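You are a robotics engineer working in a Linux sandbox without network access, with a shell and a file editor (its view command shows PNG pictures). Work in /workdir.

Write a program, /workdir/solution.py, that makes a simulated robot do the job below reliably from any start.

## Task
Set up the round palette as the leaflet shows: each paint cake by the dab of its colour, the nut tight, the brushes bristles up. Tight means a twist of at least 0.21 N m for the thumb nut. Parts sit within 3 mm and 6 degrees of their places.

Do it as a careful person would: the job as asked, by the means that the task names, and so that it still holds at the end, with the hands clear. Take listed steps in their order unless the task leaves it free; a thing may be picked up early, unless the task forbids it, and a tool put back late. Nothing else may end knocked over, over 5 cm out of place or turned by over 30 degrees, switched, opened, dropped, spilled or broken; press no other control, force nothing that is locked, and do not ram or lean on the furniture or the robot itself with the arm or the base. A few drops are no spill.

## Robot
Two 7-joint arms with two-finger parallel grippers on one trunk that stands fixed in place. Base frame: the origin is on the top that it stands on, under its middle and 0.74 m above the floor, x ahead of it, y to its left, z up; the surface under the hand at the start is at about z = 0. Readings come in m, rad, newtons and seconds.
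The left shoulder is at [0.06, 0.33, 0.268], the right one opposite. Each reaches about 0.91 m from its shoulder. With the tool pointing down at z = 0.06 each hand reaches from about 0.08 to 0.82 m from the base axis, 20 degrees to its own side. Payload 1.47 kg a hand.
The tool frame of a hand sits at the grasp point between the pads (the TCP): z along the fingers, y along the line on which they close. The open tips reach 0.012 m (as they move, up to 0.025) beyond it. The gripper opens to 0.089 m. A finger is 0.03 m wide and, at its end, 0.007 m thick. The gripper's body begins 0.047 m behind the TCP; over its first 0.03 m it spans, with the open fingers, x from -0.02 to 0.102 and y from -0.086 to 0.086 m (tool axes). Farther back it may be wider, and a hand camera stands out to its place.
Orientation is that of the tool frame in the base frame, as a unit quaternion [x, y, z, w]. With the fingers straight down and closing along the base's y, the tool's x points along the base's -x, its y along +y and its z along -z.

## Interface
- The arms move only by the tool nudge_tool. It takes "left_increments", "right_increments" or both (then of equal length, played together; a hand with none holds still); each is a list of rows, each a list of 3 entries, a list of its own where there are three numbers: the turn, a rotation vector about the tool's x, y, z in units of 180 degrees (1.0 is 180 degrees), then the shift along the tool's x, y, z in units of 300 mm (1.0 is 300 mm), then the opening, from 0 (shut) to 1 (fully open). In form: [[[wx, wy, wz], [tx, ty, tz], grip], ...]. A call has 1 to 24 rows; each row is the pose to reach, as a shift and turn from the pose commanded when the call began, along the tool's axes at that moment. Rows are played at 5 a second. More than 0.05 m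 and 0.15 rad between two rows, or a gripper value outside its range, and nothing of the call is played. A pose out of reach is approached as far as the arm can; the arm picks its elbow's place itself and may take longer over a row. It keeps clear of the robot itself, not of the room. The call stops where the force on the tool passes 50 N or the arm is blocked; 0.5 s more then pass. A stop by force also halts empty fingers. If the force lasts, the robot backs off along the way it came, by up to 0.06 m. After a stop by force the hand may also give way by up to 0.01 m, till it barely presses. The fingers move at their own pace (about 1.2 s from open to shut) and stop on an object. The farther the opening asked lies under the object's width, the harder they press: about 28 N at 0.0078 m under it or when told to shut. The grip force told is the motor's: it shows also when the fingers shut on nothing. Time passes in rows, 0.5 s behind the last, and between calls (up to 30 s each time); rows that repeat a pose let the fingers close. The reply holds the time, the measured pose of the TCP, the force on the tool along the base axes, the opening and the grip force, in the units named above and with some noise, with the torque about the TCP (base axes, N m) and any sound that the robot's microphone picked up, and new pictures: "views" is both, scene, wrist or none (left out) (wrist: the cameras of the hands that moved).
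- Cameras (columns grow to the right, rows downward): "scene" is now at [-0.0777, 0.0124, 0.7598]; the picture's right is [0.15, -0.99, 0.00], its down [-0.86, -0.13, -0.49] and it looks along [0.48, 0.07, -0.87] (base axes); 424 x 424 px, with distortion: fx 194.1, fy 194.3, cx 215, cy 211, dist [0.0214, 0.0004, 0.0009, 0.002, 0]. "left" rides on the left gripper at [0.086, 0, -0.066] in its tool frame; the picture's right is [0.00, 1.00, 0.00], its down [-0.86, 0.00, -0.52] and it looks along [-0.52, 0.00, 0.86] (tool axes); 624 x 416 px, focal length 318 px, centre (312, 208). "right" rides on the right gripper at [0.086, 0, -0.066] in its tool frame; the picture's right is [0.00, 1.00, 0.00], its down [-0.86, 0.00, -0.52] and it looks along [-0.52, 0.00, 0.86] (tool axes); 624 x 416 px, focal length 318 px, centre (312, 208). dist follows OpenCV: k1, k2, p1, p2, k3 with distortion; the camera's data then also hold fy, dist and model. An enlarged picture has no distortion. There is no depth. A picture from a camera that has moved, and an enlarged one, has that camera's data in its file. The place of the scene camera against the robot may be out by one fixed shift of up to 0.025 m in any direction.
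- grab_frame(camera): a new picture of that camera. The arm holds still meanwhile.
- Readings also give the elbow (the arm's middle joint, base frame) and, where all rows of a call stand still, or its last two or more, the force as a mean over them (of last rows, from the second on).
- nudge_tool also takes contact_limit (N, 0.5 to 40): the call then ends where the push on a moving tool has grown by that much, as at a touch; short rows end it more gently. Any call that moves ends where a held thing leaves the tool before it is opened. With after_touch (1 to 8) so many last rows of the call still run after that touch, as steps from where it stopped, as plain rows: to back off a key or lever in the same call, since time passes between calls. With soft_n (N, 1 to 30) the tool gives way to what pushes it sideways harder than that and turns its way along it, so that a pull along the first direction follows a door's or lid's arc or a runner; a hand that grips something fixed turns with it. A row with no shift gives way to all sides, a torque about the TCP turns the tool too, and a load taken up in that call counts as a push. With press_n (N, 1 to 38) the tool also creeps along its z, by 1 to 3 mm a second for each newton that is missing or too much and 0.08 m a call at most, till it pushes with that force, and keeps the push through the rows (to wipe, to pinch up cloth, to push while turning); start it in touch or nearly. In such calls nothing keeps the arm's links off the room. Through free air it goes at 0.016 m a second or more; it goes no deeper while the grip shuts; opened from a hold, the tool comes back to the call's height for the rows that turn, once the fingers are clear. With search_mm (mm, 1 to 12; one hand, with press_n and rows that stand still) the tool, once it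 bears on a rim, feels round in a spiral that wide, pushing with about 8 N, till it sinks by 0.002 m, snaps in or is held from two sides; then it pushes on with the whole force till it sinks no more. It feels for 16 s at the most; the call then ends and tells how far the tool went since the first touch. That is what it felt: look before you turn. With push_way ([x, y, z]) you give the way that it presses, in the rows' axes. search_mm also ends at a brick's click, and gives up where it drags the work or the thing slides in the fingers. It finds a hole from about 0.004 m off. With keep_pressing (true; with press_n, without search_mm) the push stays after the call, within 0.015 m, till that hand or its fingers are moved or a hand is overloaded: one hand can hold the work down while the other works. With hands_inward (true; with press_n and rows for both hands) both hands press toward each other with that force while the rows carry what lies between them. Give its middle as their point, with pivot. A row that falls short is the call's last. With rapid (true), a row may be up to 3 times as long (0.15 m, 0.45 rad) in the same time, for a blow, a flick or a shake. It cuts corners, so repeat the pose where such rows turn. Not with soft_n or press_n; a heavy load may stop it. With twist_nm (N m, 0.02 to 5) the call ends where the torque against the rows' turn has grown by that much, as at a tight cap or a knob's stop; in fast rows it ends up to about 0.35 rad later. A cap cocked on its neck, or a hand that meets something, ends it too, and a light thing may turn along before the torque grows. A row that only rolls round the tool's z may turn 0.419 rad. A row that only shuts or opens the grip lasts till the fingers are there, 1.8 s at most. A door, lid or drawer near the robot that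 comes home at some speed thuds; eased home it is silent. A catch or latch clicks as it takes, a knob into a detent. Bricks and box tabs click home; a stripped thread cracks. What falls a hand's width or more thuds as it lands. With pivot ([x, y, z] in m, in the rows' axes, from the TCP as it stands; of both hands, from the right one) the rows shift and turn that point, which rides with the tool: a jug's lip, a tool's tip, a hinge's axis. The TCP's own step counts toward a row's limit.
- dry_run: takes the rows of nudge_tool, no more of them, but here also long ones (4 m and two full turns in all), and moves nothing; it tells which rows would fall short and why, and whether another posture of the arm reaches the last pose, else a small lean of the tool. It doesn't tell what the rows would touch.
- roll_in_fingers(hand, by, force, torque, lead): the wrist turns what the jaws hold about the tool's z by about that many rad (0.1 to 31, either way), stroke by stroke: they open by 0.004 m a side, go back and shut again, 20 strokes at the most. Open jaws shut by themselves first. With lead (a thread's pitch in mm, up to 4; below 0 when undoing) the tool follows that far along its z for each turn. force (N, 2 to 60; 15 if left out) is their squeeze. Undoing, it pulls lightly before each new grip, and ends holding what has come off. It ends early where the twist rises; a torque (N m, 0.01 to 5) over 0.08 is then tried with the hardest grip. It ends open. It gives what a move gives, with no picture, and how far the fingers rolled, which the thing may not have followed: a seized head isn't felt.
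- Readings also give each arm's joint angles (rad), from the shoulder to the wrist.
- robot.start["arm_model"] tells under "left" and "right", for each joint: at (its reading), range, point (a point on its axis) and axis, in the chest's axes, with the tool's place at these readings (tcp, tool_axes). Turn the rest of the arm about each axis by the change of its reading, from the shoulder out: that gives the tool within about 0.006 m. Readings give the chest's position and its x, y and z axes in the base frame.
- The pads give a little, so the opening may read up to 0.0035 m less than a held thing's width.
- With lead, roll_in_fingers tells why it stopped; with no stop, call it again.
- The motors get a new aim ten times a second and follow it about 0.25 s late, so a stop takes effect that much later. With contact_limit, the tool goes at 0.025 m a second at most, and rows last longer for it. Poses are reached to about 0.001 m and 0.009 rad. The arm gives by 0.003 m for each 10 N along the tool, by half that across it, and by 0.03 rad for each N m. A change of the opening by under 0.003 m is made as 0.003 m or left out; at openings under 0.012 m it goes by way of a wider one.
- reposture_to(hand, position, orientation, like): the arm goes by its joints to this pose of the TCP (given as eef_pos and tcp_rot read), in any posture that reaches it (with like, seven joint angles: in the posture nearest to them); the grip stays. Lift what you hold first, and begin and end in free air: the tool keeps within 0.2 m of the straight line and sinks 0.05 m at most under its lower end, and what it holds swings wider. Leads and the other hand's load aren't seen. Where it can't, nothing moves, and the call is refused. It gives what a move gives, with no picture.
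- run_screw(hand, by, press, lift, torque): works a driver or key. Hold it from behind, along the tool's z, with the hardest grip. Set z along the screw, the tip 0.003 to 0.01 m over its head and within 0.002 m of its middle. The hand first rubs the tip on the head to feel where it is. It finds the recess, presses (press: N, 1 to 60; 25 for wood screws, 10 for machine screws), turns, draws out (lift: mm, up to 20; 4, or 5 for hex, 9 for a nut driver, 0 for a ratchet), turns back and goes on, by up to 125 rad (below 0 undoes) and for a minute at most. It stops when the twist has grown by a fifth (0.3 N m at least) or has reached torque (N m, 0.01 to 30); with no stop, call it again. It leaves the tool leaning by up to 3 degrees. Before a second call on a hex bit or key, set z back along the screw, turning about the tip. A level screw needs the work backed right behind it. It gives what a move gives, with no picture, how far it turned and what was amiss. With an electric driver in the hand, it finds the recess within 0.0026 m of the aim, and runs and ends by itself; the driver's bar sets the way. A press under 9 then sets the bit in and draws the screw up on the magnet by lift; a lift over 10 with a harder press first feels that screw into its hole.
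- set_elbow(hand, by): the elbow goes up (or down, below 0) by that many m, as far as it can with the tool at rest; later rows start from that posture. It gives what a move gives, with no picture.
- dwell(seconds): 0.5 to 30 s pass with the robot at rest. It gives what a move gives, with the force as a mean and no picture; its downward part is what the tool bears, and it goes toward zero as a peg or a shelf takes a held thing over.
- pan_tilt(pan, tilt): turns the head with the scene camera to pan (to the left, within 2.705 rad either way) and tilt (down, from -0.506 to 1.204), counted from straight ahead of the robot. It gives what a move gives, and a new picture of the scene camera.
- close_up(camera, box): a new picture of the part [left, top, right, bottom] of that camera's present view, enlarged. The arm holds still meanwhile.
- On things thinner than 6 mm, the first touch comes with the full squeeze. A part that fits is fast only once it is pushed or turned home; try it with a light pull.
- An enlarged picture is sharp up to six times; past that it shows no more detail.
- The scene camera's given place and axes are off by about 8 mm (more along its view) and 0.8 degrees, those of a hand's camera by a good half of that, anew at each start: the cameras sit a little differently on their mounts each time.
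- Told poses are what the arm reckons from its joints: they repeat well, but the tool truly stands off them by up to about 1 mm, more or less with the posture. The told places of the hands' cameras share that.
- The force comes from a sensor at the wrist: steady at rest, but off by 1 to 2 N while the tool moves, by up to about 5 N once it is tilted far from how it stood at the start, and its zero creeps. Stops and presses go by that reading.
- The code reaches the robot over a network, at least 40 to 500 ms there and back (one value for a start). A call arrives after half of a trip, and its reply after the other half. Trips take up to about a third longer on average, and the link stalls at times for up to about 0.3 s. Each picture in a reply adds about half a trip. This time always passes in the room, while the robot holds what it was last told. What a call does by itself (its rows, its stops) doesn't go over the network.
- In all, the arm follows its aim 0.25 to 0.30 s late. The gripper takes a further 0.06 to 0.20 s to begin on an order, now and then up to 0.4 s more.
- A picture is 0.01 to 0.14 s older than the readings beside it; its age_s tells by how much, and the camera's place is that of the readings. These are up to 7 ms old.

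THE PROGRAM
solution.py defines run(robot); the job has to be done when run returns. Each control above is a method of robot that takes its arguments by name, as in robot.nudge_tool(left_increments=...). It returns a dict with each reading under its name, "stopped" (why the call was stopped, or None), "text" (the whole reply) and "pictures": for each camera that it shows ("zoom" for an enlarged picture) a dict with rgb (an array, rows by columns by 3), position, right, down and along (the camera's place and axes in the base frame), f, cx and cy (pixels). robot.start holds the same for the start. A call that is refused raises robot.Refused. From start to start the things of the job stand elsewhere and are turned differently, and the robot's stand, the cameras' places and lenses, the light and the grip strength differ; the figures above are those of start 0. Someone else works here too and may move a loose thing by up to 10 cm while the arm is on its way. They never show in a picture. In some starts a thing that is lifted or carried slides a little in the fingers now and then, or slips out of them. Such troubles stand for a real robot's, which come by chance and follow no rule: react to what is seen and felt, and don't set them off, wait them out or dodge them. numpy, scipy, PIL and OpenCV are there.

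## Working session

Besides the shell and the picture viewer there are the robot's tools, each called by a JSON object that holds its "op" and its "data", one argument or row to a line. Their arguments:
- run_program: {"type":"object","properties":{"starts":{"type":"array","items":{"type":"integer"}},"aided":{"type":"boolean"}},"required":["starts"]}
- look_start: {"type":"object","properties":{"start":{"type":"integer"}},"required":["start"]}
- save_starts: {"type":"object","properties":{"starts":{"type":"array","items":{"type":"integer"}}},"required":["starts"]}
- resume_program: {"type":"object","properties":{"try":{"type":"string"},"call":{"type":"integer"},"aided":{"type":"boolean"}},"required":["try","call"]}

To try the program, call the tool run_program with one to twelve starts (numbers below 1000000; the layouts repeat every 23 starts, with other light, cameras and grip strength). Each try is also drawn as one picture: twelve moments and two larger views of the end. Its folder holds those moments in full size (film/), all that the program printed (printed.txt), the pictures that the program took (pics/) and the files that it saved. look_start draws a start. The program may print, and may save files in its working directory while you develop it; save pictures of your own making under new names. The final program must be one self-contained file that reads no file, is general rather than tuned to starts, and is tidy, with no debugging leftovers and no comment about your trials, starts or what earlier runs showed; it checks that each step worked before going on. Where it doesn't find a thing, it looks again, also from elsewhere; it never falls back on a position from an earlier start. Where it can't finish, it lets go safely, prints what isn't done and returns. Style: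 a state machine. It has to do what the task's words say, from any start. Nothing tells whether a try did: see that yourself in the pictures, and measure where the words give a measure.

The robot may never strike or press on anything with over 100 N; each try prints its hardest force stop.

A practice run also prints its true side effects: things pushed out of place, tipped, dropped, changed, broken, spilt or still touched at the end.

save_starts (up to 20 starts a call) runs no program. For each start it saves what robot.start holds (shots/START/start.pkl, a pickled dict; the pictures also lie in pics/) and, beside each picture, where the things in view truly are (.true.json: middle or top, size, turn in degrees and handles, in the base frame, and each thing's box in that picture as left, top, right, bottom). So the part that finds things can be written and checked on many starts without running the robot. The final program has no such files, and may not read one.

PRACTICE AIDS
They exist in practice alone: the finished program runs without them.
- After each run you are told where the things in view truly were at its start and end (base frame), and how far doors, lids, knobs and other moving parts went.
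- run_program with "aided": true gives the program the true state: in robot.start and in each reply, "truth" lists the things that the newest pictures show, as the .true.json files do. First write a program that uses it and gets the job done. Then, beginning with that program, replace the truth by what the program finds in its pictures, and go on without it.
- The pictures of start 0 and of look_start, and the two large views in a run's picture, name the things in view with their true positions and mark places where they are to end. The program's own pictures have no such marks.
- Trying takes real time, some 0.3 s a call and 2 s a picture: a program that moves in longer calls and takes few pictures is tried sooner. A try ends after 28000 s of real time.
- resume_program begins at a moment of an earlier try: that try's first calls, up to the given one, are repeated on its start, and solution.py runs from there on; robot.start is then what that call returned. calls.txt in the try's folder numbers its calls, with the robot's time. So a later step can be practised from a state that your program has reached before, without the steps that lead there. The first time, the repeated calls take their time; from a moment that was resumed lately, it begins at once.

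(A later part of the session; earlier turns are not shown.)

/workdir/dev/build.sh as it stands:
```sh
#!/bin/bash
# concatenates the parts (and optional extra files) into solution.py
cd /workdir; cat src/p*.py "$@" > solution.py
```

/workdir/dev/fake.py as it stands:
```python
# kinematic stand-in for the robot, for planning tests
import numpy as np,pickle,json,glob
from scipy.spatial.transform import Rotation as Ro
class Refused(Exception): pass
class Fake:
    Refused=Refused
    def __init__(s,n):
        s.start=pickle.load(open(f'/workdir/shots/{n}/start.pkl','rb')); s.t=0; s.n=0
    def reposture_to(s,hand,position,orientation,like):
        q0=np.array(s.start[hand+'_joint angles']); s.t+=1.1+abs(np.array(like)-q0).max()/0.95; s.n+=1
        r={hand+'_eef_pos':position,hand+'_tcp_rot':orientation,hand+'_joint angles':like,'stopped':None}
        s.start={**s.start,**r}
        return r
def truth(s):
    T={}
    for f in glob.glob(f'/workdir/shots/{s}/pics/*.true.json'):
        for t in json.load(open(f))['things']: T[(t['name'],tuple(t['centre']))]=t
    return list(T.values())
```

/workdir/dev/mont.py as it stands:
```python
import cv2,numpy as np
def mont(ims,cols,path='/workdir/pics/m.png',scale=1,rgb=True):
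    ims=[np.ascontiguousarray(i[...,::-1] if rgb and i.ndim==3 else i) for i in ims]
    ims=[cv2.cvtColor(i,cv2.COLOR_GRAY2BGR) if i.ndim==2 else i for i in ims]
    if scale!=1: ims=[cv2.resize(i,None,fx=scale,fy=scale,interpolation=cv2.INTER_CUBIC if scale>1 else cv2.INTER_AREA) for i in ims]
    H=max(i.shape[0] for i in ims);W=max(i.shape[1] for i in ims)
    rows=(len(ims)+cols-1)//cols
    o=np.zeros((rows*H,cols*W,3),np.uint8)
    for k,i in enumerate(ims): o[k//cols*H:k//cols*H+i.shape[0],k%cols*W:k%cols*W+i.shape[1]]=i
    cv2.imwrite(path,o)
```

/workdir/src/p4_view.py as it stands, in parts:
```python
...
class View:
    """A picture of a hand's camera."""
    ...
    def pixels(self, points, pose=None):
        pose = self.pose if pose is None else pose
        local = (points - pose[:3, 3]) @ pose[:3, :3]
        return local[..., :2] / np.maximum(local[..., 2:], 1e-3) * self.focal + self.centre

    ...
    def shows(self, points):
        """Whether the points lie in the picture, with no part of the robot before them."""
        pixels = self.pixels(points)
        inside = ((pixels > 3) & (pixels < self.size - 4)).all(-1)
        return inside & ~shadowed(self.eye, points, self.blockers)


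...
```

{"op": "run_program", "data": {
  "starts": [0,4,10],
  "aided": true
}}

```text
start 0: the program ran to its end; ended at 54 s after 37 calls; force stops 0; side effects: none; picture: runs/011_start0/film.png
truly, at the start (base frame, m): palette dish middle [0.388, 0.033, 0.05], turned -98.0 degrees; yellow paint cake middle [0.39, 0.241, 0.01], turned 20.0 degrees; orange paint cake middle [0.125, 0.108, 0.01], turned -143.0 degrees; red paint cake middle [0.234, -0.248, 0.01], turned 59.0 degrees; pink paint cake middle [0.324, -0.257, 0.01], turned -90.0 degrees; purple paint cake middle [0.489, -0.209, 0.01], turned -101.0 degrees; blue paint cake middle [0.288, -0.182, 0.01], turned -101.0 degrees; teal paint cake middle [0.375, 0.304, 0.01], turned 174.0 degrees; green paint cake middle [0.189, -0.081, 0.01], turned -164.0 degrees; beige paint cake middle [0.201, 0.273, 0.01], turned -155.0 degrees; brown paint cake middle [0.283, 0.315, 0.01], turned -99.0 degrees; grey paint cake middle [0.36, -0.165, 0.01], turned -113.0 degrees; black paint cake middle [0.196, 0.174, 0.01], turned -94.0 degrees; brush plate middle [0.571, 0.357, 0.007], turned -165.0 degrees; brush plate middle [0.489, 0.334, 0.007], turned -82.0 degrees; spacer sleeve middle [0.418, -0.185, 0.025], turned 86.0 degrees
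truly, at the end (base frame, m): palette dish middle [0.388, 0.033, 0.05], turned -98.0 degrees; yellow paint cake middle [0.39, 0.241, 0.01], turned 20.0 degrees; orange paint cake middle [0.125, 0.108, 0.01], turned -143.0 degrees; red paint cake middle [0.234, -0.248, 0.01], turned 59.0 degrees; pink paint cake middle [0.324, -0.257, 0.01], turned -90.0 degrees; purple paint cake middle [0.489, -0.209, 0.01], turned -101.0 degrees; blue paint cake middle [0.288, -0.182, 0.01], turned -101.0 degrees; teal paint cake middle [0.375, 0.304, 0.01], turned 174.0 degrees; green paint cake middle [0.189, -0.081, 0.01], turned -164.0 degrees; beige paint cake middle [0.201, 0.273, 0.01], turned -155.0 degrees; brown paint cake middle [0.283, 0.315, 0.01], turned -99.0 degrees; grey paint cake middle [0.36, -0.165, 0.01], turned -113.0 degrees; black paint cake middle [0.196, 0.174, 0.01], turned -94.0 degrees; brush plate middle [0.571, 0.357, 0.007], turned -165.0 degrees; brush plate middle [0.489, 0.334, 0.007], turned -82.0 degrees; spacer sleeve middle [0.418, -0.185, 0.025], turned 86.0 degrees
dish right 8.5 [ 0.408 -0.026  0.432] [ 0.35 -0.18  0.02  2.03  0.56  1.31 -1.67] cpu 0.8
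dish right 10.5 [0.285 0.033 0.424] [ 0.58  0.07  0.26  1.61  0.09  1.57 -2.32] cpu 1.0
dish right 14.3 [ 0.338 -0.004  0.432] [ 0.46 -0.77  0.42  2.55  0.25  0.8   0.09] cpu 1.1
survey right 16.8 [ 0.492 -0.141  0.48 ] [ 0.36 -0.55 -0.03  2.32  0.19  0.85 -0.38] cpu 1.2
survey right 20.2 [ 0.179 -0.141  0.48 ] [ 1.14 -0.85 -0.49  2.28  0.18  1.72 -1.67] cpu 1.4
survey right 22.5 [ 0.323 -0.448  0.48 ] [ 0.13 -0.24 -0.75  1.8   0.18  1.94 -2.43] cpu 1.5
survey right 24.7 [ 0.528 -0.568  0.48 ] [-0.74  0.4  -0.06  1.14  0.52  1.84 -1.97] cpu 1.6
survey right 26.7 [ 0.177 -0.749  0.48 ] [-1.47  0.5  -0.02  0.94  0.27  2.2  -2.64] cpu 1.8
dish left 30.9 [0.368 0.093 0.433] [ 0.25 -0.73  0.08  2.51  0.56  1.08 -1.14] cpu 2.0
dish left 33.5 [0.285 0.034 0.424] [ 0.75 -0.1  -0.02  1.79  0.1   1.56 -2.43] cpu 2.1
dish left 39.6 [ 0.337 -0.004  0.432] [ 1.1  -0.08  0.15  1.9  -0.51  1.51  1.95] cpu 2.2
survey left 41.9 [0.49  0.057 0.48 ] [ 0.9  -0.02 -0.01  1.73 -0.55  1.42  1.6 ] cpu 2.3
survey left 44.0 [0.236 0.099 0.472] [ 1.25 -0.77  0.04  2.22 -0.13  1.65  1.26] cpu 2.5
survey left 46.7 [0.278 0.312 0.48 ] [ 0.65 -0.79  0.12  2.31 -0.42  1.83  1.92] cpu 2.6
survey left 48.6 [0.528 0.432 0.48 ] [ 0.15 -0.2  -0.03  1.93 -0.56  1.33  1.49] cpu 2.7
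survey left 51.3 [0.223 0.612 0.48 ] [-0.49 -0.79 -0.03  2.38 -0.56  1.46  1.41] cpu 2.8

start 4: the program ran to its end; ended at 59 s after 38 calls; force stops 0; side effects: none; picture: runs/011_start4/film.png
truly, at the start (base frame, m): palette dish middle [0.3, -0.27, 0.05], turned -90.0 degrees; yellow paint cake middle [0.321, -0.075, 0.01], turned -81.0 degrees; orange paint cake middle [0.166, -0.09, 0.01], turned 108.0 degrees; red paint cake middle [0.113, -0.455, 0.01], turned 145.0 degrees; pink paint cake middle [0.327, -0.472, 0.01], turned -95.0 degrees; purple paint cake middle [0.258, -0.525, 0.01], turned 180.0 degrees; blue paint cake middle [0.262, -0.459, 0.01], turned -93.0 degrees; teal paint cake middle [0.341, 0.008, 0.01], turned -117.0 degrees; green paint cake middle [0.18, -0.475, 0.01], turned -95.0 degrees; beige paint cake middle [0.025, -0.092, 0.01], turned -18.0 degrees; brown paint cake middle [0.183, -0.011, 0.01], turned -118.0 degrees; grey paint cake middle [0.397, -0.46, 0.01], turned 30.0 degrees; black paint cake middle [0.251, -0.07, 0.01], turned -98.0 degrees; brush plate middle [0.419, -0.08, 0.007], turned -165.0 degrees; brush plate middle [0.561, 0.071, 0.007], turned 16.0 degrees; spacer sleeve middle [0.469, -0.151, 0.025], turned 160.0 degrees
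truly, at the end (base frame, m): palette dish middle [0.3, -0.27, 0.05], turned -90.0 degrees; yellow paint cake middle [0.321, -0.075, 0.01], turned -81.0 degrees; orange paint cake middle [0.166, -0.09, 0.01], turned 108.0 degrees; red paint cake middle [0.113, -0.455, 0.01], turned 145.0 degrees; teal paint cake middle [0.341, 0.008, 0.01], turned -117.0 degrees; beige paint cake middle [0.025, -0.092, 0.01], turned -18.0 degrees; brown paint cake middle [0.183, -0.011, 0.01], turned -118.0 degrees; grey paint cake middle [0.397, -0.46, 0.01], turned 30.0 degrees; black paint cake middle [0.251, -0.07, 0.01], turned -98.0 degrees; brush plate middle [0.419, -0.08, 0.007], turned -165.0 degrees; brush plate middle [0.561, 0.071, 0.007], turned 16.0 degrees; spacer sleeve middle [0.469, -0.151, 0.025], turned 160.0 degrees; class brush middle [0.299, 0.138, 0.018], turned -83.0 degrees; class brush middle [0.304, 0.093, 0.018], turned -83.0 degrees; class brush middle [0.297, -0.627, 0.018], turned -99.0 degrees; class brush middle [0.291, -0.672, 0.018], turned -99.0 degrees
dish left 7.3 [ 0.351 -0.233  0.432] [ 0.79  0.61  0.06  0.99  0.51  1.6  -1.67] cpu 0.8
dish left 10.5 [ 0.331 -0.368  0.424] [ 1.22  0.72 -0.08  0.71  0.06  1.56 -0.08] cpu 1.0
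dish left 13.9 [ 0.478 -0.14   0.375] [ 0.94  0.61 -0.01  0.93  0.16  1.6   1.56] cpu 1.1
survey left 16.0 [0.528 0.032 0.481] [ 0.87  0.66 -0.03  0.74 -0.49  1.99  1.95] cpu 1.2
survey left 19.8 [0.097 0.032 0.48 ] [ 1.48 -0.02  0.13  1.63 -0.16  2.05  2.83] cpu 1.4
survey left 22.5 [0.278 0.312 0.48 ] [ 0.73 -0.78  0.08  2.31 -0.44  1.85  1.96] cpu 1.6
survey left 25.4 [0.527 0.432 0.48 ] [ 0.16 -0.2  -0.04  1.93 -0.56  1.33  1.49] cpu 1.7
survey left 28.4 [0.223 0.612 0.48 ] [-0.52 -0.8  -0.01  2.38 -0.54  1.44  1.4 ] cpu 1.9
dish right 33.9 [ 0.32  -0.21   0.432] [-0.12 -0.26  0.76  1.95 -0.16  1.81  2.46] cpu 2.1
dish right 37.5 [ 0.402 -0.269  0.424] [ 0.81 -0.9  -0.33  2.4  -0.34  1.49  0.59] cpu 2.3
dish right 42.2 [ 0.32  -0.329  0.432] [-0.42 -0.42 -0.06  2.18  0.36  1.77 -2.35] cpu 2.4
survey right 44.7 [ 0.528 -0.167  0.48 ] [-0.03 -0.21  0.06  1.95  0.55  1.25 -1.37] cpu 2.5
survey right 47.1 [ 0.178 -0.142  0.48 ] [ 0.44 -0.7  -0.09  2.25  0.42  1.86 -2.07] cpu 2.6
survey right 50.1 [ 0.279 -0.447  0.48 ] [-0.18 -0.66 -0.59  2.13  0.16  1.76 -1.87] cpu 2.8
survey right 52.9 [ 0.492 -0.542  0.48 ] [-0.68 -0.17 -0.1   1.9   0.53  1.35 -1.51] cpu 2.8
survey right 56.3 [ 0.143 -0.723  0.48 ] [-1.64  0.09 -0.06  1.54  0.41  1.89 -2.27] cpu 3.0

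start 10: the program ran to its end; ended at 54 s after 37 calls; force stops 0; side effects: none; picture: runs/011_start10/film.png
truly, at the start (base frame, m): palette dish middle [0.224, -0.01, 0.05], turned -90.0 degrees; yellow paint cake middle [0.402, 0.092, 0.01], turned -92.0 degrees; orange paint cake middle [0.153, 0.166, 0.01], turned -99.0 degrees; red paint cake middle [-0.012, -0.23, 0.01], turned 175.0 degrees; pink paint cake middle [0.234, -0.288, 0.01], turned 103.0 degrees; purple paint cake middle [0.311, -0.299, 0.01], turned -65.0 degrees; blue paint cake middle [0.228, -0.212, 0.01], turned -91.0 degrees; teal paint cake middle [0.403, 0.169, 0.01], turned 28.0 degrees; green paint cake middle [0.028, -0.167, 0.01], turned -54.0 degrees; beige paint cake middle [0.153, 0.247, 0.01], turned -99.0 degrees; brown paint cake middle [0.305, 0.234, 0.01], turned -103.0 degrees; grey paint cake middle [0.333, -0.196, 0.01], turned 36.0 degrees; black paint cake middle [0.245, 0.171, 0.01], turned -85.0 degrees; brush plate middle [0.442, 0.25, 0.007], turned -90.0 degrees; brush plate middle [-0.023, 0.209, 0.007], turned 90.0 degrees; spacer sleeve middle [0.43, -0.268, 0.025], turned 111.0 degrees
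truly, at the end (base frame, m): palette dish middle [0.224, -0.01, 0.05], turned -90.0 degrees; yellow paint cake middle [0.402, 0.092, 0.01], turned -92.0 degrees; orange paint cake middle [0.153, 0.166, 0.01], turned -99.0 degrees; red paint cake middle [-0.012, -0.23, 0.01], turned 175.0 degrees; pink paint cake middle [0.234, -0.288, 0.01], turned 103.0 degrees; purple paint cake middle [0.311, -0.299, 0.01], turned -65.0 degrees; blue paint cake middle [0.228, -0.212, 0.01], turned -91.0 degrees; teal paint cake middle [0.403, 0.169, 0.01], turned 28.0 degrees; green paint cake middle [0.028, -0.167, 0.01], turned -54.0 degrees; beige paint cake middle [0.153, 0.247, 0.01], turned -99.0 degrees; brown paint cake middle [0.305, 0.234, 0.01], turned -103.0 degrees; grey paint cake middle [0.333, -0.196, 0.01], turned 36.0 degrees; black paint cake middle [0.245, 0.171, 0.01], turned -85.0 degrees; brush plate middle [0.442, 0.25, 0.007], turned -90.0 degrees; brush plate middle [-0.023, 0.209, 0.007], turned 90.0 degrees; spacer sleeve middle [0.43, -0.268, 0.025], turned 111.0 degrees
dish left 8.4 [ 0.287 -0.01   0.432] [ 0.67  0.17  0.04  1.56  0.35  1.83 -2.42] cpu 0.8
dish left 12.3 [ 0.256 -0.108  0.425] [ 0.92 -0.38  0.17  2.11  0.09  1.26 -0.2 ] cpu 1.0
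dish left 16.9 [ 0.204 -0.07   0.432] [ 1.41  0.36  0.01  1.29 -0.26  1.98  2.64] cpu 1.2
survey left 19.7 [0.527 0.031 0.481] [ 0.86  0.67  0.01  0.72 -0.52  2.    1.96] cpu 1.3
survey left 22.9 [0.099 0.031 0.481] [ 1.46 -0.02  0.15  1.62 -0.15  2.06  2.83] cpu 1.5
survey left 25.3 [0.278 0.312 0.48 ] [ 0.73 -0.78  0.07  2.31 -0.44  1.84  1.96] cpu 1.7
survey left 28.1 [0.527 0.431 0.48 ] [ 0.16 -0.2  -0.04  1.93 -0.56  1.33  1.49] cpu 1.8
survey left 30.3 [0.221 0.611 0.48 ] [-0.52 -0.8  -0.01  2.38 -0.54  1.45  1.39] cpu 1.9
dish right 34.2 [ 0.242 -0.07   0.432] [ 0.42 -0.79  0.02  2.5   0.55  1.39 -1.54] cpu 2.2
dish right 36.8 [ 0.14  -0.071  0.424] [ 1.16 -0.36 -0.06  2.05  0.05  1.6  -2.67] cpu 2.3
dish right 38.8 [ 0.286 -0.01   0.432] [ 0.77  0.12 -0.1   1.61  0.34  1.84 -2.46] cpu 2.5
survey right 41.5 [ 0.527 -0.169  0.48 ] [-0.01 -0.21  0.04  1.95  0.55  1.25 -1.37] cpu 2.6
survey right 43.6 [ 0.177 -0.143  0.48 ] [ 0.44 -0.7  -0.08  2.25  0.42  1.87 -2.07] cpu 2.7
survey right 45.8 [ 0.277 -0.448  0.48 ] [-0.18 -0.66 -0.6   2.14  0.16  1.76 -1.87] cpu 2.9
survey right 47.6 [ 0.492 -0.543  0.481] [-0.68 -0.16 -0.1   1.89  0.53  1.36 -1.51] cpu 2.9
survey right 50.8 [ 0.143 -0.722  0.48 ] [-1.63  0.08 -0.06  1.54  0.41  1.88 -2.27] cpu 3.1
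```

```bash
cd /workdir; sed -i "/print(name,v.arm.side/d" dev/collect.py; dev/build.sh dev/collect.py; cat > /tmp/a.py <<'E'
import sys; sys.path.insert(0,'dev')
from mont import mont
import cv2,pickle
L=pickle.load(open(sys.argv[1]+'/log.pkl','rb'))
mont([p['rgb'] for p in L],4,scale=0.75)
E
python /tmp/a.py runs/011_start10
```

```text
(no output)
```

{"op": "run_program", "data": {
  "starts": [1,2,3,5,6,7,8,9,11],
  "aided": true
}}

```text
start 1: the program ran to its end; ended at 53 s after 37 calls; force stops 0; side effects: none; picture: runs/012_start1/film.png
truly, at the start (base frame, m): palette dish middle [0.32, 0.084, 0.05], turned -82.0 degrees; yellow paint cake middle [0.396, 0.284, 0.01], turned -80.0 degrees; orange paint cake middle [0.109, 0.161, 0.01], turned -78.0 degrees; red paint cake middle [0.227, -0.204, 0.01], turned -59.0 degrees; pink paint cake middle [0.296, -0.209, 0.01], turned -108.0 degrees; purple paint cake middle [0.362, -0.218, 0.01], turned -45.0 degrees; blue paint cake middle [0.317, -0.139, 0.01], turned -65.0 degrees; teal paint cake middle [0.363, 0.363, 0.01], turned -104.0 degrees; green paint cake middle [0.083, -0.154, 0.01], turned 169.0 degrees; beige paint cake middle [0.164, 0.363, 0.01], turned 57.0 degrees; brown paint cake middle [0.177, 0.288, 0.01], turned 70.0 degrees; grey paint cake middle [0.395, -0.133, 0.01], turned -57.0 degrees; black paint cake middle [0.306, 0.299, 0.01], turned -94.0 degrees; brush plate middle [0.519, 0.087, 0.007], turned 91.0 degrees; brush plate middle [0.485, 0.336, 0.007], turned -22.0 degrees; spacer sleeve middle [0.233, -0.143, 0.025], turned 143.0 degrees
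truly, at the end (base frame, m): palette dish middle [0.32, 0.084, 0.05], turned -82.0 degrees; yellow paint cake middle [0.396, 0.284, 0.01], turned -80.0 degrees; orange paint cake middle [0.109, 0.161, 0.01], turned -78.0 degrees; red paint cake middle [0.227, -0.204, 0.01], turned -59.0 degrees; pink paint cake middle [0.296, -0.209, 0.01], turned -108.0 degrees; purple paint cake middle [0.362, -0.218, 0.01], turned -45.0 degrees; blue paint cake middle [0.317, -0.139, 0.01], turned -65.0 degrees; teal paint cake middle [0.363, 0.363, 0.01], turned -104.0 degrees; green paint cake middle [0.083, -0.154, 0.01], turned 169.0 degrees; beige paint cake middle [0.164, 0.363, 0.01], turned 57.0 degrees; brown paint cake middle [0.177, 0.288, 0.01], turned 70.0 degrees; grey paint cake middle [0.395, -0.133, 0.01], turned -57.0 degrees; black paint cake middle [0.306, 0.299, 0.01], turned -94.0 degrees; brush plate middle [0.519, 0.087, 0.007], turned 91.0 degrees; brush plate middle [0.485, 0.336, 0.007], turned -22.0 degrees; spacer sleeve middle [0.233, -0.143, 0.025], turned 143.0 degrees

start 2: the program ran to its end; ended at 60 s after 37 calls; force stops 0; side effects: none; picture: runs/012_start2/film.png
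truly, at the start (base frame, m): palette dish middle [0.35, 0.08, 0.05], turned -90.0 degrees; yellow paint cake middle [0.379, 0.273, 0.01], turned -160.0 degrees; orange paint cake middle [0.138, 0.101, 0.01], turned 179.0 degrees; red paint cake middle [0.083, -0.14, 0.01], turned -20.0 degrees; pink paint cake middle [0.32, -0.206, 0.01], turned 149.0 degrees; purple paint cake middle [0.468, -0.115, 0.01], turned 98.0 degrees; blue paint cake middle [0.252, -0.108, 0.01], turned 164.0 degrees; teal paint cake middle [0.459, 0.357, 0.01], turned -109.0 degrees; green paint cake middle [0.171, -0.124, 0.01], turned 85.0 degrees; beige paint cake middle [0.198, 0.259, 0.01], turned -154.0 degrees; brown paint cake middle [0.35, 0.36, 0.01], turned -142.0 degrees; grey paint cake middle [0.317, -0.132, 0.01], turned -64.0 degrees; black paint cake middle [0.278, 0.285, 0.01], turned 167.0 degrees; brush plate middle [0.453, 0.273, 0.007], turned 16.0 degrees; brush plate middle [0.611, 0.432, 0.007], turned 152.0 degrees; spacer sleeve middle [0.097, 0.013, 0.025], turned -177.0 degrees
truly, at the end (base frame, m): palette dish middle [0.35, 0.08, 0.05], turned -90.0 degrees; yellow paint cake middle [0.379, 0.273, 0.01], turned -160.0 degrees; orange paint cake middle [0.138, 0.101, 0.01], turned 179.0 degrees; red paint cake middle [0.083, -0.14, 0.01], turned -20.0 degrees; pink paint cake middle [0.32, -0.206, 0.01], turned 149.0 degrees; purple paint cake middle [0.468, -0.115, 0.01], turned 98.0 degrees; blue paint cake middle [0.252, -0.108, 0.01], turned 164.0 degrees; teal paint cake middle [0.459, 0.357, 0.01], turned -109.0 degrees; green paint cake middle [0.171, -0.124, 0.01], turned 85.0 degrees; beige paint cake middle [0.198, 0.259, 0.01], turned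 -154.0 degrees; brown paint cake middle [0.35, 0.36, 0.01], turned -142.0 degrees; grey paint cake middle [0.317, -0.132, 0.01], turned -64.0 degrees; black paint cake middle [0.278, 0.285, 0.01], turned 167.0 degrees; brush plate middle [0.453, 0.273, 0.007], turned 16.0 degrees; brush plate middle [0.611, 0.432, 0.007], turned 152.0 degrees; spacer sleeve middle [0.097, 0.013, 0.025], turned -177.0 degrees

start 3: the program ran to its end; ended at 52 s after 37 calls; force stops 0; side effects: none; picture: runs/012_start3/film.png
truly, at the start (base frame, m): palette dish middle [0.344, 0.176, 0.05], turned -89.0 degrees; yellow paint cake middle [0.453, 0.354, 0.01], turned -73.0 degrees; orange paint cake middle [0.162, 0.358, 0.01], turned -113.0 degrees; red paint cake middle [0.135, -0.155, 0.01], turned 81.0 degrees; pink paint cake middle [0.145, 0.024, 0.01], turned -45.0 degrees; purple paint cake middle [0.375, -0.087, 0.01], turned -107.0 degrees; blue paint cake middle [0.309, -0.006, 0.01], turned -78.0 degrees; teal paint cake middle [0.382, 0.353, 0.01], turned 180.0 degrees; green paint cake middle [0.191, -0.068, 0.01], turned 19.0 degrees; beige paint cake middle [0.092, 0.424, 0.01], turned -137.0 degrees; brown paint cake middle [0.268, 0.434, 0.01], turned -86.0 degrees; grey paint cake middle [0.369, -0.002, 0.01], turned -101.0 degrees; black paint cake middle [0.262, 0.371, 0.01], turned -116.0 degrees; brush plate middle [0.359, 0.428, 0.007], turned -135.0 degrees; brush plate middle [0.497, 0.505, 0.007], turned 139.0 degrees; spacer sleeve middle [0.457, -0.076, 0.025], turned -62.0 degrees
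truly, at the end (base frame, m): palette dish middle [0.344, 0.176, 0.05], turned -89.0 degrees; yellow paint cake middle [0.453, 0.354, 0.01], turned -73.0 degrees; orange paint cake middle [0.162, 0.358, 0.01], turned -113.0 degrees; red paint cake middle [0.135, -0.155, 0.01], turned 81.0 degrees; pink paint cake middle [0.145, 0.024, 0.01], turned -45.0 degrees; purple paint cake middle [0.375, -0.087, 0.01], turned -107.0 degrees; blue paint cake middle [0.309, -0.006, 0.01], turned -78.0 degrees; teal paint cake middle [0.382, 0.353, 0.01], turned 180.0 degrees; green paint cake middle [0.191, -0.068, 0.01], turned 19.0 degrees; beige paint cake middle [0.092, 0.424, 0.01], turned -137.0 degrees; brown paint cake middle [0.268, 0.434, 0.01], turned -86.0 degrees; grey paint cake middle [0.369, -0.002, 0.01], turned -101.0 degrees; black paint cake middle [0.262, 0.371, 0.01], turned -116.0 degrees; brush plate middle [0.359, 0.428, 0.007], turned -135.0 degrees; brush plate middle [0.497, 0.505, 0.007], turned 139.0 degrees; spacer sleeve middle [0.457, -0.076, 0.025], turned -62.0 degrees

start 5: the program ran to its end; ended at 54 s after 37 calls; force stops 0; side effects: none; picture: runs/012_start5/film.png
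truly, at the start (base frame, m): palette dish middle [0.389, 0.166, 0.05], turned -88.0 degrees; yellow paint cake middle [0.391, 0.364, 0.01], turned -79.0 degrees; orange paint cake middle [0.199, 0.357, 0.01], turned 165.0 degrees; red paint cake middle [0.257, -0.029, 0.01], turned -75.0 degrees; pink paint cake middle [0.29, -0.127, 0.01], turned -128.0 degrees; purple paint cake middle [0.382, -0.069, 0.01], turned -105.0 degrees; blue paint cake middle [0.314, -0.011, 0.01], turned -90.0 degrees; teal paint cake middle [0.379, 0.428, 0.01], turned -98.0 degrees; green paint cake middle [0.119, 0.024, 0.01], turned -82.0 degrees; brown paint cake middle [0.31, 0.433, 0.01], turned -97.0 degrees; grey paint cake middle [0.403, -0.01, 0.01], turned -89.0 degrees; black paint cake middle [0.329, 0.353, 0.01], turned -95.0 degrees; brush plate middle [0.49, 0.356, 0.007], turned 96.0 degrees; brush plate middle [0.487, 0.457, 0.007], turned -59.0 degrees; spacer sleeve middle [0.164, -0.05, 0.025], turned 146.0 degrees; class brush middle [0.345, 0.586, 0.018], turned -84.0 degrees
truly, at the end (base frame, m): palette dish middle [0.389, 0.166, 0.05], turned -88.0 degrees; yellow paint cake middle [0.391, 0.364, 0.01], turned -79.0 degrees; orange paint cake middle [0.199, 0.357, 0.01], turned 165.0 degrees; red paint cake middle [0.257, -0.029, 0.01], turned -75.0 degrees; pink paint cake middle [0.29, -0.127, 0.01], turned -128.0 degrees; purple paint cake middle [0.382, -0.069, 0.01], turned -105.0 degrees; blue paint cake middle [0.314, -0.011, 0.01], turned -90.0 degrees; teal paint cake middle [0.379, 0.428, 0.01], turned -98.0 degrees; green paint cake middle [0.119, 0.024, 0.01], turned -82.0 degrees; beige paint cake middle [0.09, 0.441, 0.01], turned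 -167.0 degrees; brown paint cake middle [0.31, 0.433, 0.01], turned -97.0 degrees; grey paint cake middle [0.403, -0.01, 0.01], turned -89.0 degrees; black paint cake middle [0.329, 0.353, 0.01], turned -95.0 degrees; brush plate middle [0.49, 0.356, 0.007], turned 96.0 degrees; brush plate middle [0.487, 0.457, 0.007], turned -59.0 degrees; spacer sleeve middle [0.164, -0.05, 0.025], turned 146.0 degrees

start 6: the program ran to its end; ended at 52 s after 37 calls; force stops 0; side effects: none; picture: runs/012_start6/film.png
truly, at the start (base frame, m): palette dish middle [0.35, 0.08, 0.05], turned -90.0 degrees; yellow paint cake middle [0.404, 0.286, 0.01], turned -92.0 degrees; orange paint cake middle [0.25, 0.261, 0.01], turned -132.0 degrees; red paint cake middle [0.149, -0.167, 0.01], turned 20.0 degrees; pink paint cake middle [0.231, -0.209, 0.01], turned -77.0 degrees; purple paint cake middle [0.358, -0.186, 0.01], turned -97.0 degrees; blue paint cake middle [0.363, -0.094, 0.01], turned -90.0 degrees; teal paint cake middle [0.396, 0.352, 0.01], turned -28.0 degrees; green paint cake middle [0.194, -0.1, 0.01], turned 170.0 degrees; beige paint cake middle [0.082, 0.216, 0.01], turned -106.0 degrees; brown paint cake middle [0.311, 0.376, 0.01], turned 46.0 degrees; grey paint cake middle [0.455, -0.12, 0.01], turned 84.0 degrees; black paint cake middle [0.316, 0.281, 0.01], turned -87.0 degrees; brush plate middle [0.495, 0.295, 0.007], turned 33.0 degrees; brush plate middle [0.562, 0.395, 0.007], turned 30.0 degrees; spacer sleeve middle [0.517, -0.119, 0.025], turned 96.0 degrees
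truly, at the end (base frame, m): palette dish middle [0.35, 0.08, 0.05], turned -90.0 degrees; yellow paint cake middle [0.404, 0.286, 0.01], turned -92.0 degrees; orange paint cake middle [0.25, 0.261, 0.01], turned -132.0 degrees; red paint cake middle [0.149, -0.167, 0.01], turned 20.0 degrees; pink paint cake middle [0.231, -0.209, 0.01], turned -77.0 degrees; purple paint cake middle [0.358, -0.186, 0.01], turned -97.0 degrees; blue paint cake middle [0.363, -0.094, 0.01], turned -90.0 degrees; teal paint cake middle [0.396, 0.352, 0.01], turned -28.0 degrees; green paint cake middle [0.194, -0.1, 0.01], turned 170.0 degrees; beige paint cake middle [0.082, 0.216, 0.01], turned -106.0 degrees; brown paint cake middle [0.311, 0.376, 0.01], turned 46.0 degrees; grey paint cake middle [0.455, -0.12, 0.01], turned 84.0 degrees; black paint cake middle [0.316, 0.281, 0.01], turned -87.0 degrees; brush plate middle [0.495, 0.295, 0.007], turned 33.0 degrees; brush plate middle [0.562, 0.395, 0.007], turned 30.0 degrees; spacer sleeve middle [0.517, -0.119, 0.025], turned 96.0 degrees

start 7: the program ran to its end; ended at 49 s after 39 calls; force stops 0; side effects: none; picture: runs/012_start7/film.png
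truly, at the start (base frame, m): palette dish middle [0.343, 0.067, 0.05], turned -91.0 degrees; yellow paint cake middle [0.364, 0.281, 0.01], turned -83.0 degrees; orange paint cake middle [0.152, 0.204, 0.01], turned 140.0 degrees; red paint cake middle [0.218, -0.192, 0.01], turned -80.0 degrees; pink paint cake middle [0.442, -0.215, 0.01], turned -89.0 degrees; purple paint cake middle [0.362, -0.21, 0.01], turned 174.0 degrees; blue paint cake middle [0.239, -0.113, 0.01], turned -68.0 degrees; teal paint cake middle [0.439, 0.319, 0.01], turned -80.0 degrees; green paint cake middle [0.113, -0.018, 0.01], turned 84.0 degrees; beige paint cake middle [0.205, 0.405, 0.01], turned 158.0 degrees; brown paint cake middle [0.224, 0.246, 0.01], turned 75.0 degrees; grey paint cake middle [0.421, -0.122, 0.01], turned -78.0 degrees; black paint cake middle [0.282, 0.342, 0.01], turned -113.0 degrees; brush plate middle [0.57, 0.346, 0.007], turned -99.0 degrees; brush plate middle [0.52, 0.477, 0.007], turned -4.0 degrees; spacer sleeve middle [0.514, -0.018, 0.025], turned 100.0 degrees
truly, at the end (base frame, m): palette dish middle [0.343, 0.067, 0.05], turned -91.0 degrees; yellow paint cake middle [0.364, 0.281, 0.01], turned -83.0 degrees; orange paint cake middle [0.152, 0.204, 0.01], turned 140.0 degrees; red paint cake middle [0.218, -0.192, 0.01], turned -80.0 degrees; pink paint cake middle [0.442, -0.215, 0.01], turned -89.0 degrees; purple paint cake middle [0.362, -0.21, 0.01], turned 174.0 degrees; blue paint cake middle [0.239, -0.113, 0.01], turned -68.0 degrees; teal paint cake middle [0.439, 0.319, 0.01], turned -80.0 degrees; green paint cake middle [0.113, -0.018, 0.01], turned 84.0 degrees; brown paint cake middle [0.224, 0.246, 0.01], turned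 75.0 degrees; grey paint cake middle [0.421, -0.122, 0.01], turned -78.0 degrees; black paint cake middle [0.282, 0.342, 0.01], turned -113.0 degrees; brush plate middle [0.57, 0.346, 0.007], turned -99.0 degrees; brush plate middle [0.52, 0.477, 0.007], turned -4.0 degrees; spacer sleeve middle [0.514, -0.018, 0.025], turned 100.0 degrees; class brush middle [0.319, 0.492, 0.018], turned -74.0 degrees

start 8: the program ran to its end; ended at 52 s after 37 calls; force stops 0; side effects: none; picture: runs/012_start8/film.png
truly, at the start (base frame, m): palette dish middle [0.386, 0.079, 0.05], turned -90.0 degrees; yellow paint cake middle [0.368, 0.287, 0.01], turned -89.0 degrees; orange paint cake middle [0.09, 0.089, 0.01], turned 103.0 degrees; red paint cake middle [0.161, -0.189, 0.01], turned 52.0 degrees; pink paint cake middle [0.258, -0.201, 0.01], turned 73.0 degrees; purple paint cake middle [0.45, -0.144, 0.01], turned -65.0 degrees; blue paint cake middle [0.264, -0.127, 0.01], turned -88.0 degrees; teal paint cake middle [0.393, 0.365, 0.01], turned -88.0 degrees; green paint cake middle [0.196, -0.089, 0.01], turned -35.0 degrees; beige paint cake middle [0.195, 0.28, 0.01], turned 167.0 degrees; brown paint cake middle [0.247, 0.357, 0.01], turned -29.0 degrees; grey paint cake middle [0.365, -0.133, 0.01], turned -75.0 degrees; black paint cake middle [0.3, 0.272, 0.01], turned -93.0 degrees; brush plate middle [0.458, 0.284, 0.007], turned -71.0 degrees; brush plate middle [0.615, 0.343, 0.007], turned -4.0 degrees; spacer sleeve middle [0.481, -0.23, 0.025], turned -56.0 degrees
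truly, at the end (base frame, m): palette dish middle [0.386, 0.079, 0.05], turned -90.0 degrees; yellow paint cake middle [0.368, 0.287, 0.01], turned -89.0 degrees; orange paint cake middle [0.09, 0.089, 0.01], turned 103.0 degrees; red paint cake middle [0.161, -0.189, 0.01], turned 52.0 degrees; pink paint cake middle [0.258, -0.201, 0.01], turned 73.0 degrees; purple paint cake middle [0.45, -0.144, 0.01], turned -65.0 degrees; blue paint cake middle [0.264, -0.127, 0.01], turned -88.0 degrees; teal paint cake middle [0.393, 0.365, 0.01], turned -88.0 degrees; green paint cake middle [0.196, -0.089, 0.01], turned -35.0 degrees; beige paint cake middle [0.195, 0.28, 0.01], turned 167.0 degrees; brown paint cake middle [0.247, 0.357, 0.01], turned -29.0 degrees; grey paint cake middle [0.365, -0.133, 0.01], turned -75.0 degrees; black paint cake middle [0.3, 0.272, 0.01], turned -93.0 degrees; brush plate middle [0.458, 0.284, 0.007], turned -71.0 degrees; brush plate middle [0.615, 0.343, 0.007], turned -4.0 degrees; spacer sleeve middle [0.481, -0.23, 0.025], turned -56.0 degrees

start 9: the program ran to its end; ended at 49 s after 37 calls; force stops 0; side effects: none; picture: runs/012_start9/film.png
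truly, at the start (base frame, m): palette dish middle [0.35, 0.18, 0.05], turned -90.0 degrees; yellow paint cake middle [0.381, 0.383, 0.01], turned -80.0 degrees; red paint cake middle [0.165, -0.065, 0.01], turned 29.0 degrees; pink paint cake middle [0.287, -0.075, 0.01], turned -100.0 degrees; purple paint cake middle [0.431, -0.092, 0.01], turned -151.0 degrees; blue paint cake middle [0.305, -0.008, 0.01], turned -89.0 degrees; teal paint cake middle [0.387, 0.45, 0.01], turned -82.0 degrees; green paint cake middle [0.211, 0.001, 0.01], turned -106.0 degrees; grey paint cake middle [0.417, -0.001, 0.01], turned -101.0 degrees; brush plate middle [0.463, 0.369, 0.007], turned -169.0 degrees; brush plate middle [0.56, 0.441, 0.007], turned -4.0 degrees; spacer sleeve middle [0.104, 0.121, 0.025], turned -47.0 degrees; class brush middle [0.432, 0.562, 0.018], turned -106.0 degrees; class brush middle [0.419, 0.519, 0.018], turned -106.0 degrees; class brush middle [0.328, -0.189, 0.018], turned -118.0 degrees; class brush middle [0.307, -0.228, 0.018], turned -118.0 degrees
truly, at the end (base frame, m): palette dish middle [0.35, 0.18, 0.05], turned -90.0 degrees; yellow paint cake middle [0.381, 0.383, 0.01], turned -80.0 degrees; orange paint cake middle [0.173, 0.409, 0.01], turned -109.0 degrees; red paint cake middle [0.165, -0.065, 0.01], turned 29.0 degrees; pink paint cake middle [0.287, -0.075, 0.01], turned -100.0 degrees; purple paint cake middle [0.431, -0.092, 0.01], turned -151.0 degrees; blue paint cake middle [0.305, -0.008, 0.01], turned -89.0 degrees; teal paint cake middle [0.387, 0.45, 0.01], turned -82.0 degrees; green paint cake middle [0.211, 0.001, 0.01], turned -106.0 degrees; beige paint cake middle [0.184, 0.497, 0.01], turned 170.0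 degrees; brown paint cake middle [0.244, 0.44, 0.01], turned 89.0 degrees; grey paint cake middle [0.417, -0.001, 0.01], turned -101.0 degrees; black paint cake middle [0.246, 0.38, 0.01], turned -96.0 degrees; brush plate middle [0.463, 0.369, 0.007], turned -169.0 degrees; brush plate middle [0.56, 0.441, 0.007], turned -4.0 degrees; spacer sleeve middle [0.104, 0.121, 0.025], turned -47.0 degrees

start 11: the program ran to its end; ended at 51 s after 37 calls; force stops 0; side effects: none; picture: runs/012_start11/film.png
truly, at the start (base frame, m): palette dish middle [0.35, -0.22, 0.05], turned -90.0 degrees; yellow paint cake middle [0.37, -0.024, 0.01], turned -95.0 degrees; orange paint cake middle [0.191, -0.046, 0.01], turned -104.0 degrees; purple paint cake middle [0.497, -0.413, 0.01], turned -98.0 degrees; blue paint cake middle [0.316, -0.393, 0.01], turned 178.0 degrees; teal paint cake middle [0.394, 0.091, 0.01], turned 75.0 degrees; green paint cake middle [0.168, -0.327, 0.01], turned 5.0 degrees; beige paint cake middle [0.089, -0.082, 0.01], turned -63.0 degrees; brown paint cake middle [0.193, 0.034, 0.01], turned -93.0 degrees; grey paint cake middle [0.419, -0.437, 0.01], turned -79.0 degrees; black paint cake middle [0.297, -0.015, 0.01], turned -70.0 degrees; brush plate middle [0.458, -0.023, 0.007], turned -104.0 degrees; brush plate middle [0.522, 0.078, 0.007], turned 178.0 degrees; spacer sleeve middle [0.522, -0.574, 0.025], turned 92.0 degrees; class brush middle [0.325, 0.204, 0.018], turned -99.0 degrees; class brush middle [0.318, 0.16, 0.018], turned -99.0 degrees
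truly, at the end (base frame, m): palette dish middle [0.35, -0.22, 0.05], turned -90.0 degrees; yellow paint cake middle [0.37, -0.024, 0.01], turned -95.0 degrees; orange paint cake middle [0.191, -0.046, 0.01], turned -104.0 degrees; purple paint cake middle [0.497, -0.413, 0.01], turned -98.0 degrees; blue paint cake middle [0.316, -0.393, 0.01], turned 178.0 degrees; teal paint cake middle [0.394, 0.091, 0.01], turned 75.0 degrees; green paint cake middle [0.168, -0.327, 0.01], turned 5.0 degrees; beige paint cake middle [0.089, -0.082, 0.01], turned -63.0 degrees; brown paint cake middle [0.193, 0.034, 0.01], turned -93.0 degrees; grey paint cake middle [0.419, -0.437, 0.01], turned -79.0 degrees; black paint cake middle [0.297, -0.015, 0.01], turned -70.0 degrees; brush plate middle [0.458, -0.023, 0.007], turned -104.0 degrees; brush plate middle [0.522, 0.078, 0.007], turned 178.0 degrees; spacer sleeve middle [0.522, -0.574, 0.025], turned 92.0 degrees; class brush middle [0.325, 0.204, 0.018], turned -99.0 degrees; class brush middle [0.318, 0.16, 0.018], turned -99.0 degrees
```

View /workdir/pics/m.png

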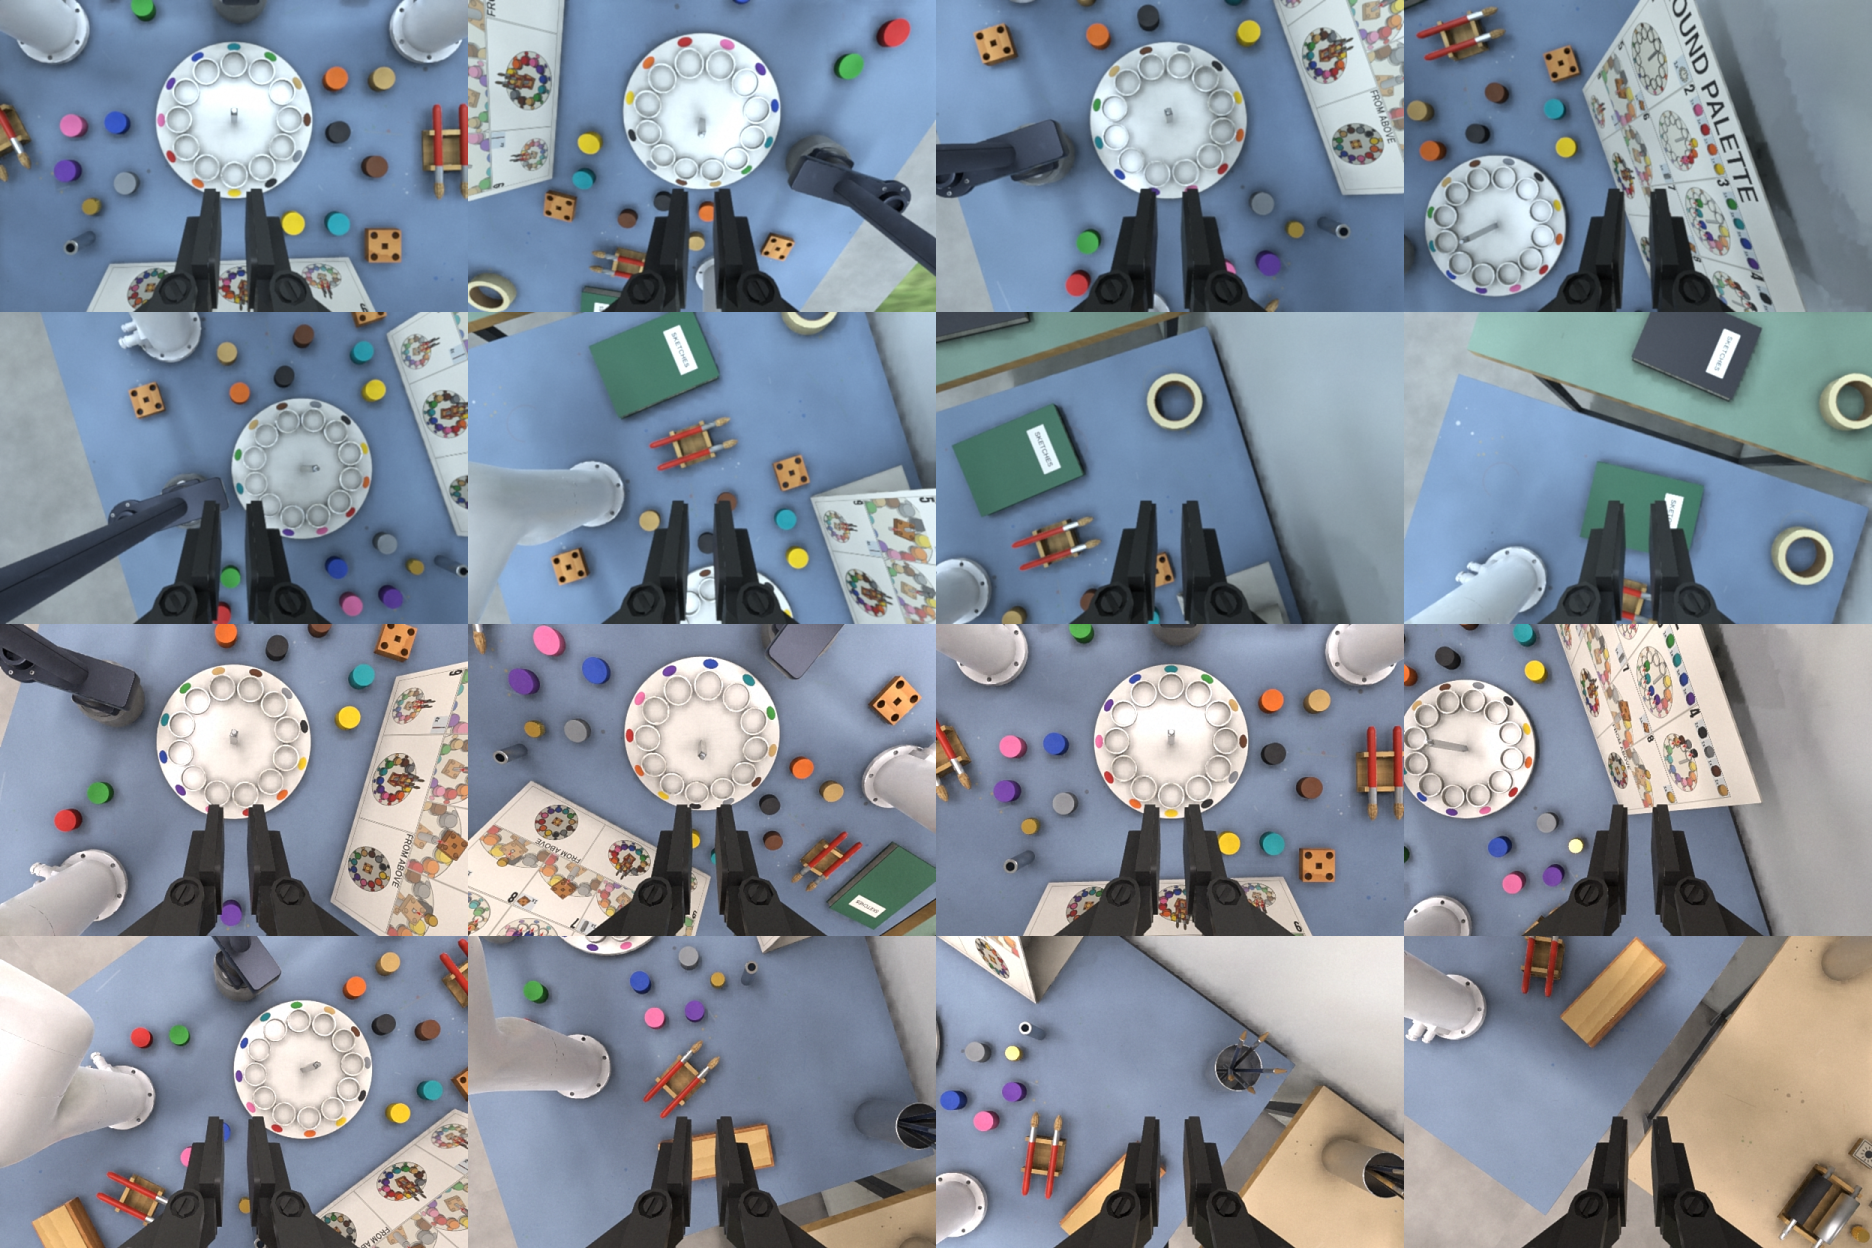

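```bash
cd /workdir; cat > dev/ld.py <<'E'
import sys,pickle,glob,types,numpy as np,cv2,importlib.util
sys.path[:0]=['/workdir/dev']
from mont import mont
import fake
np.set_printoptions(precision=4,suppress=True,linewidth=220)
def lib():
    m=types.ModuleType('S'); sys.modules['S']=m
    src=''.join(open(f).read() for f in sorted(glob.glob('/workdir/src/p*.py')))
    open('/tmp/S.py','w').write(src); exec(compile(src,'/tmp/S.py','exec'),m.__dict__); return m
S=lib()
def mkview(e,arm):
    arm.pose=e['tool']; t=e['told']
    v=S.View(arm,dict(position=t[:3,3],right=t[:3,0],down=t[:3,1],along=t[:3,2],f=e['focal'],cx=e['centre'][0]+.5,cy=e['centre'][1]+.5,rgb=e['rgb']),e['blockers'])
    v.name=e['name']; v.truth=e.get('truth'); v.e=e; return v
class A:
    def __init__(s,side): s.side=side; s.camera_error=np.zeros(6); s.load=None; s.cast=None
def load(path):
    L=pickle.load(open(path+'/log.pkl','rb')); arms={h:A(h) for h in('left','right')}
    return [mkview(e,arms[e['side']]) for e in L if 'rgb' in e],arms
def survey(n): return load(glob.glob(f'/workdir/runs/01[12]_start{n}')[0])
def truth(vs):
    T={}
    for v in vs:
        for t in v.truth or []: T[(t['name'],tuple(t['centre']))]=t
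    return list(T.values())
E
cat > /tmp/a.py <<'E'
import sys; sys.path.insert(0,'/workdir/dev')
from ld import *
rows={}
for n in range(12):
    vs,arms=survey(n); T=truth(vs)
    for side in('left','right'):
        M=[];W=[]
        for v in vs:
            if v.arm.side!=side: continue
            l=np.log(cv2.blur(v.rgb,(5,5))[::4,::4].reshape(-1,3)+1.)
            br=l[:,2]-l[:,0]; m=(br>0.25)&(br<0.8)&(l[:,1]>4)
            if m.mean()<0.1: continue
            mat=np.median(l[m],0); M.append([mat[0]-mat[1],mat[2]-mat[1],np.exp(mat[1])])
            for t in T:
                P=np.array([[*t['centre'][:2],t['foot_top_z'][1]]])
                if 'dish' in t['name']: P=np.array([[t['centre'][0]+.04,t['centre'][1]+.03,.012]])
                if 'brush' ==t['name'][-5:]: P=np.array([t['centre']])+[0,0,.005]
                if not v.shows(P)[0]: continue
                u=v.pixels(P)[0].round().astype(int); c=np.median(v.rgb[u[1]-2:u[1]+3,u[0]-2:u[0]+3].reshape(-1,3),0)
                rows.setdefault(t['name'],[]).append(c/np.exp(mat))
                if 'dish' in t['name']: W.append(c)
        M=np.array(M); print(n,side,M.mean(0).round(3),M.std(0).round(3),M[:,2].min().round(),M[:,2].max().round(),np.median(W,0))
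for k,r in rows.items():
    r=np.array(r)*[.45*.8,.45,.45*1.28]; print(k.ljust(20),len(r),np.percentile(r,[5,50,95],axis=0).round(2).tolist())
E
python /tmp/a.py
```

```text
/tmp/a.py:22: RuntimeWarning: Mean of empty slice.
  M=np.array(M); print(n,side,M.mean(0).round(3),M.std(0).round(3),M[:,2].min().round(),M[:,2].max().round(),np.median(W,0))
numpy/_core/_methods.py:144: RuntimeWarning: invalid value encountered in scalar divide
  ret = ret.dtype.type(ret / rcount)
numpy/_core/_methods.py:222: RuntimeWarning: Degrees of freedom <= 0 for slice
  ret = _var(a, axis=axis, dtype=dtype, out=out, ddof=ddof,
numpy/_core/_methods.py:180: RuntimeWarning: invalid value encountered in divide
  arrmean = um.true_divide(arrmean, div, out=arrmean,
numpy/_core/_methods.py:214: RuntimeWarning: invalid value encountered in scalar divide
  ret = ret.dtype.type(ret / rcount)
Traceback (most recent call last):
  File "/tmp/a.py", line 22, in <module>
    M=np.array(M); print(n,side,M.mean(0).round(3),M.std(0).round(3),M[:,2].min().round(),M[:,2].max().round(),np.median(W,0))
                                                                     ~^^^^^
IndexError: too many indices for array: array is 1-dimensional, but 2 were indexed
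```

```bash
cd /workdir; cat > /tmp/b.py <<'E'
import sys; sys.path.insert(0,'/workdir/dev')
from ld import *
ims=[]
for n in range(12):
    vs,arms=survey(n)
    ims+=[vs[0].rgb,vs[8].rgb]
    print(n,[np.median(v.rgb[:200].reshape(-1,3),0) for v in (vs[0],vs[8])])
mont(ims,4,scale=0.7)
E
python /tmp/b.py
```

```text
0 [array([118., 129., 145.]), array([141., 151., 165.])]
1 [array([126., 135., 149.]), array([119., 128., 138.])]
2 [array([108., 126., 146.]), array([113., 130., 149.])]
3 [array([113., 128., 144.]), array([131., 151., 168.])]
4 [array([115., 129., 153.]), array([139., 147., 156.])]
5 [array([125., 142., 161.]), array([120., 136., 155.])]
6 [array([117., 131., 151.]), array([118., 134., 155.])]
7 [array([112., 130., 149.]), array([119., 137., 154.])]
8 [array([120., 138., 158.]), array([140., 150., 166.])]
9 [array([107., 123., 138.]), array([101., 116., 131.])]
10 [array([113., 138., 170.]), array([141., 152., 172.])]
11 [array([104., 117., 137.]), array([123., 130., 141.])]
```

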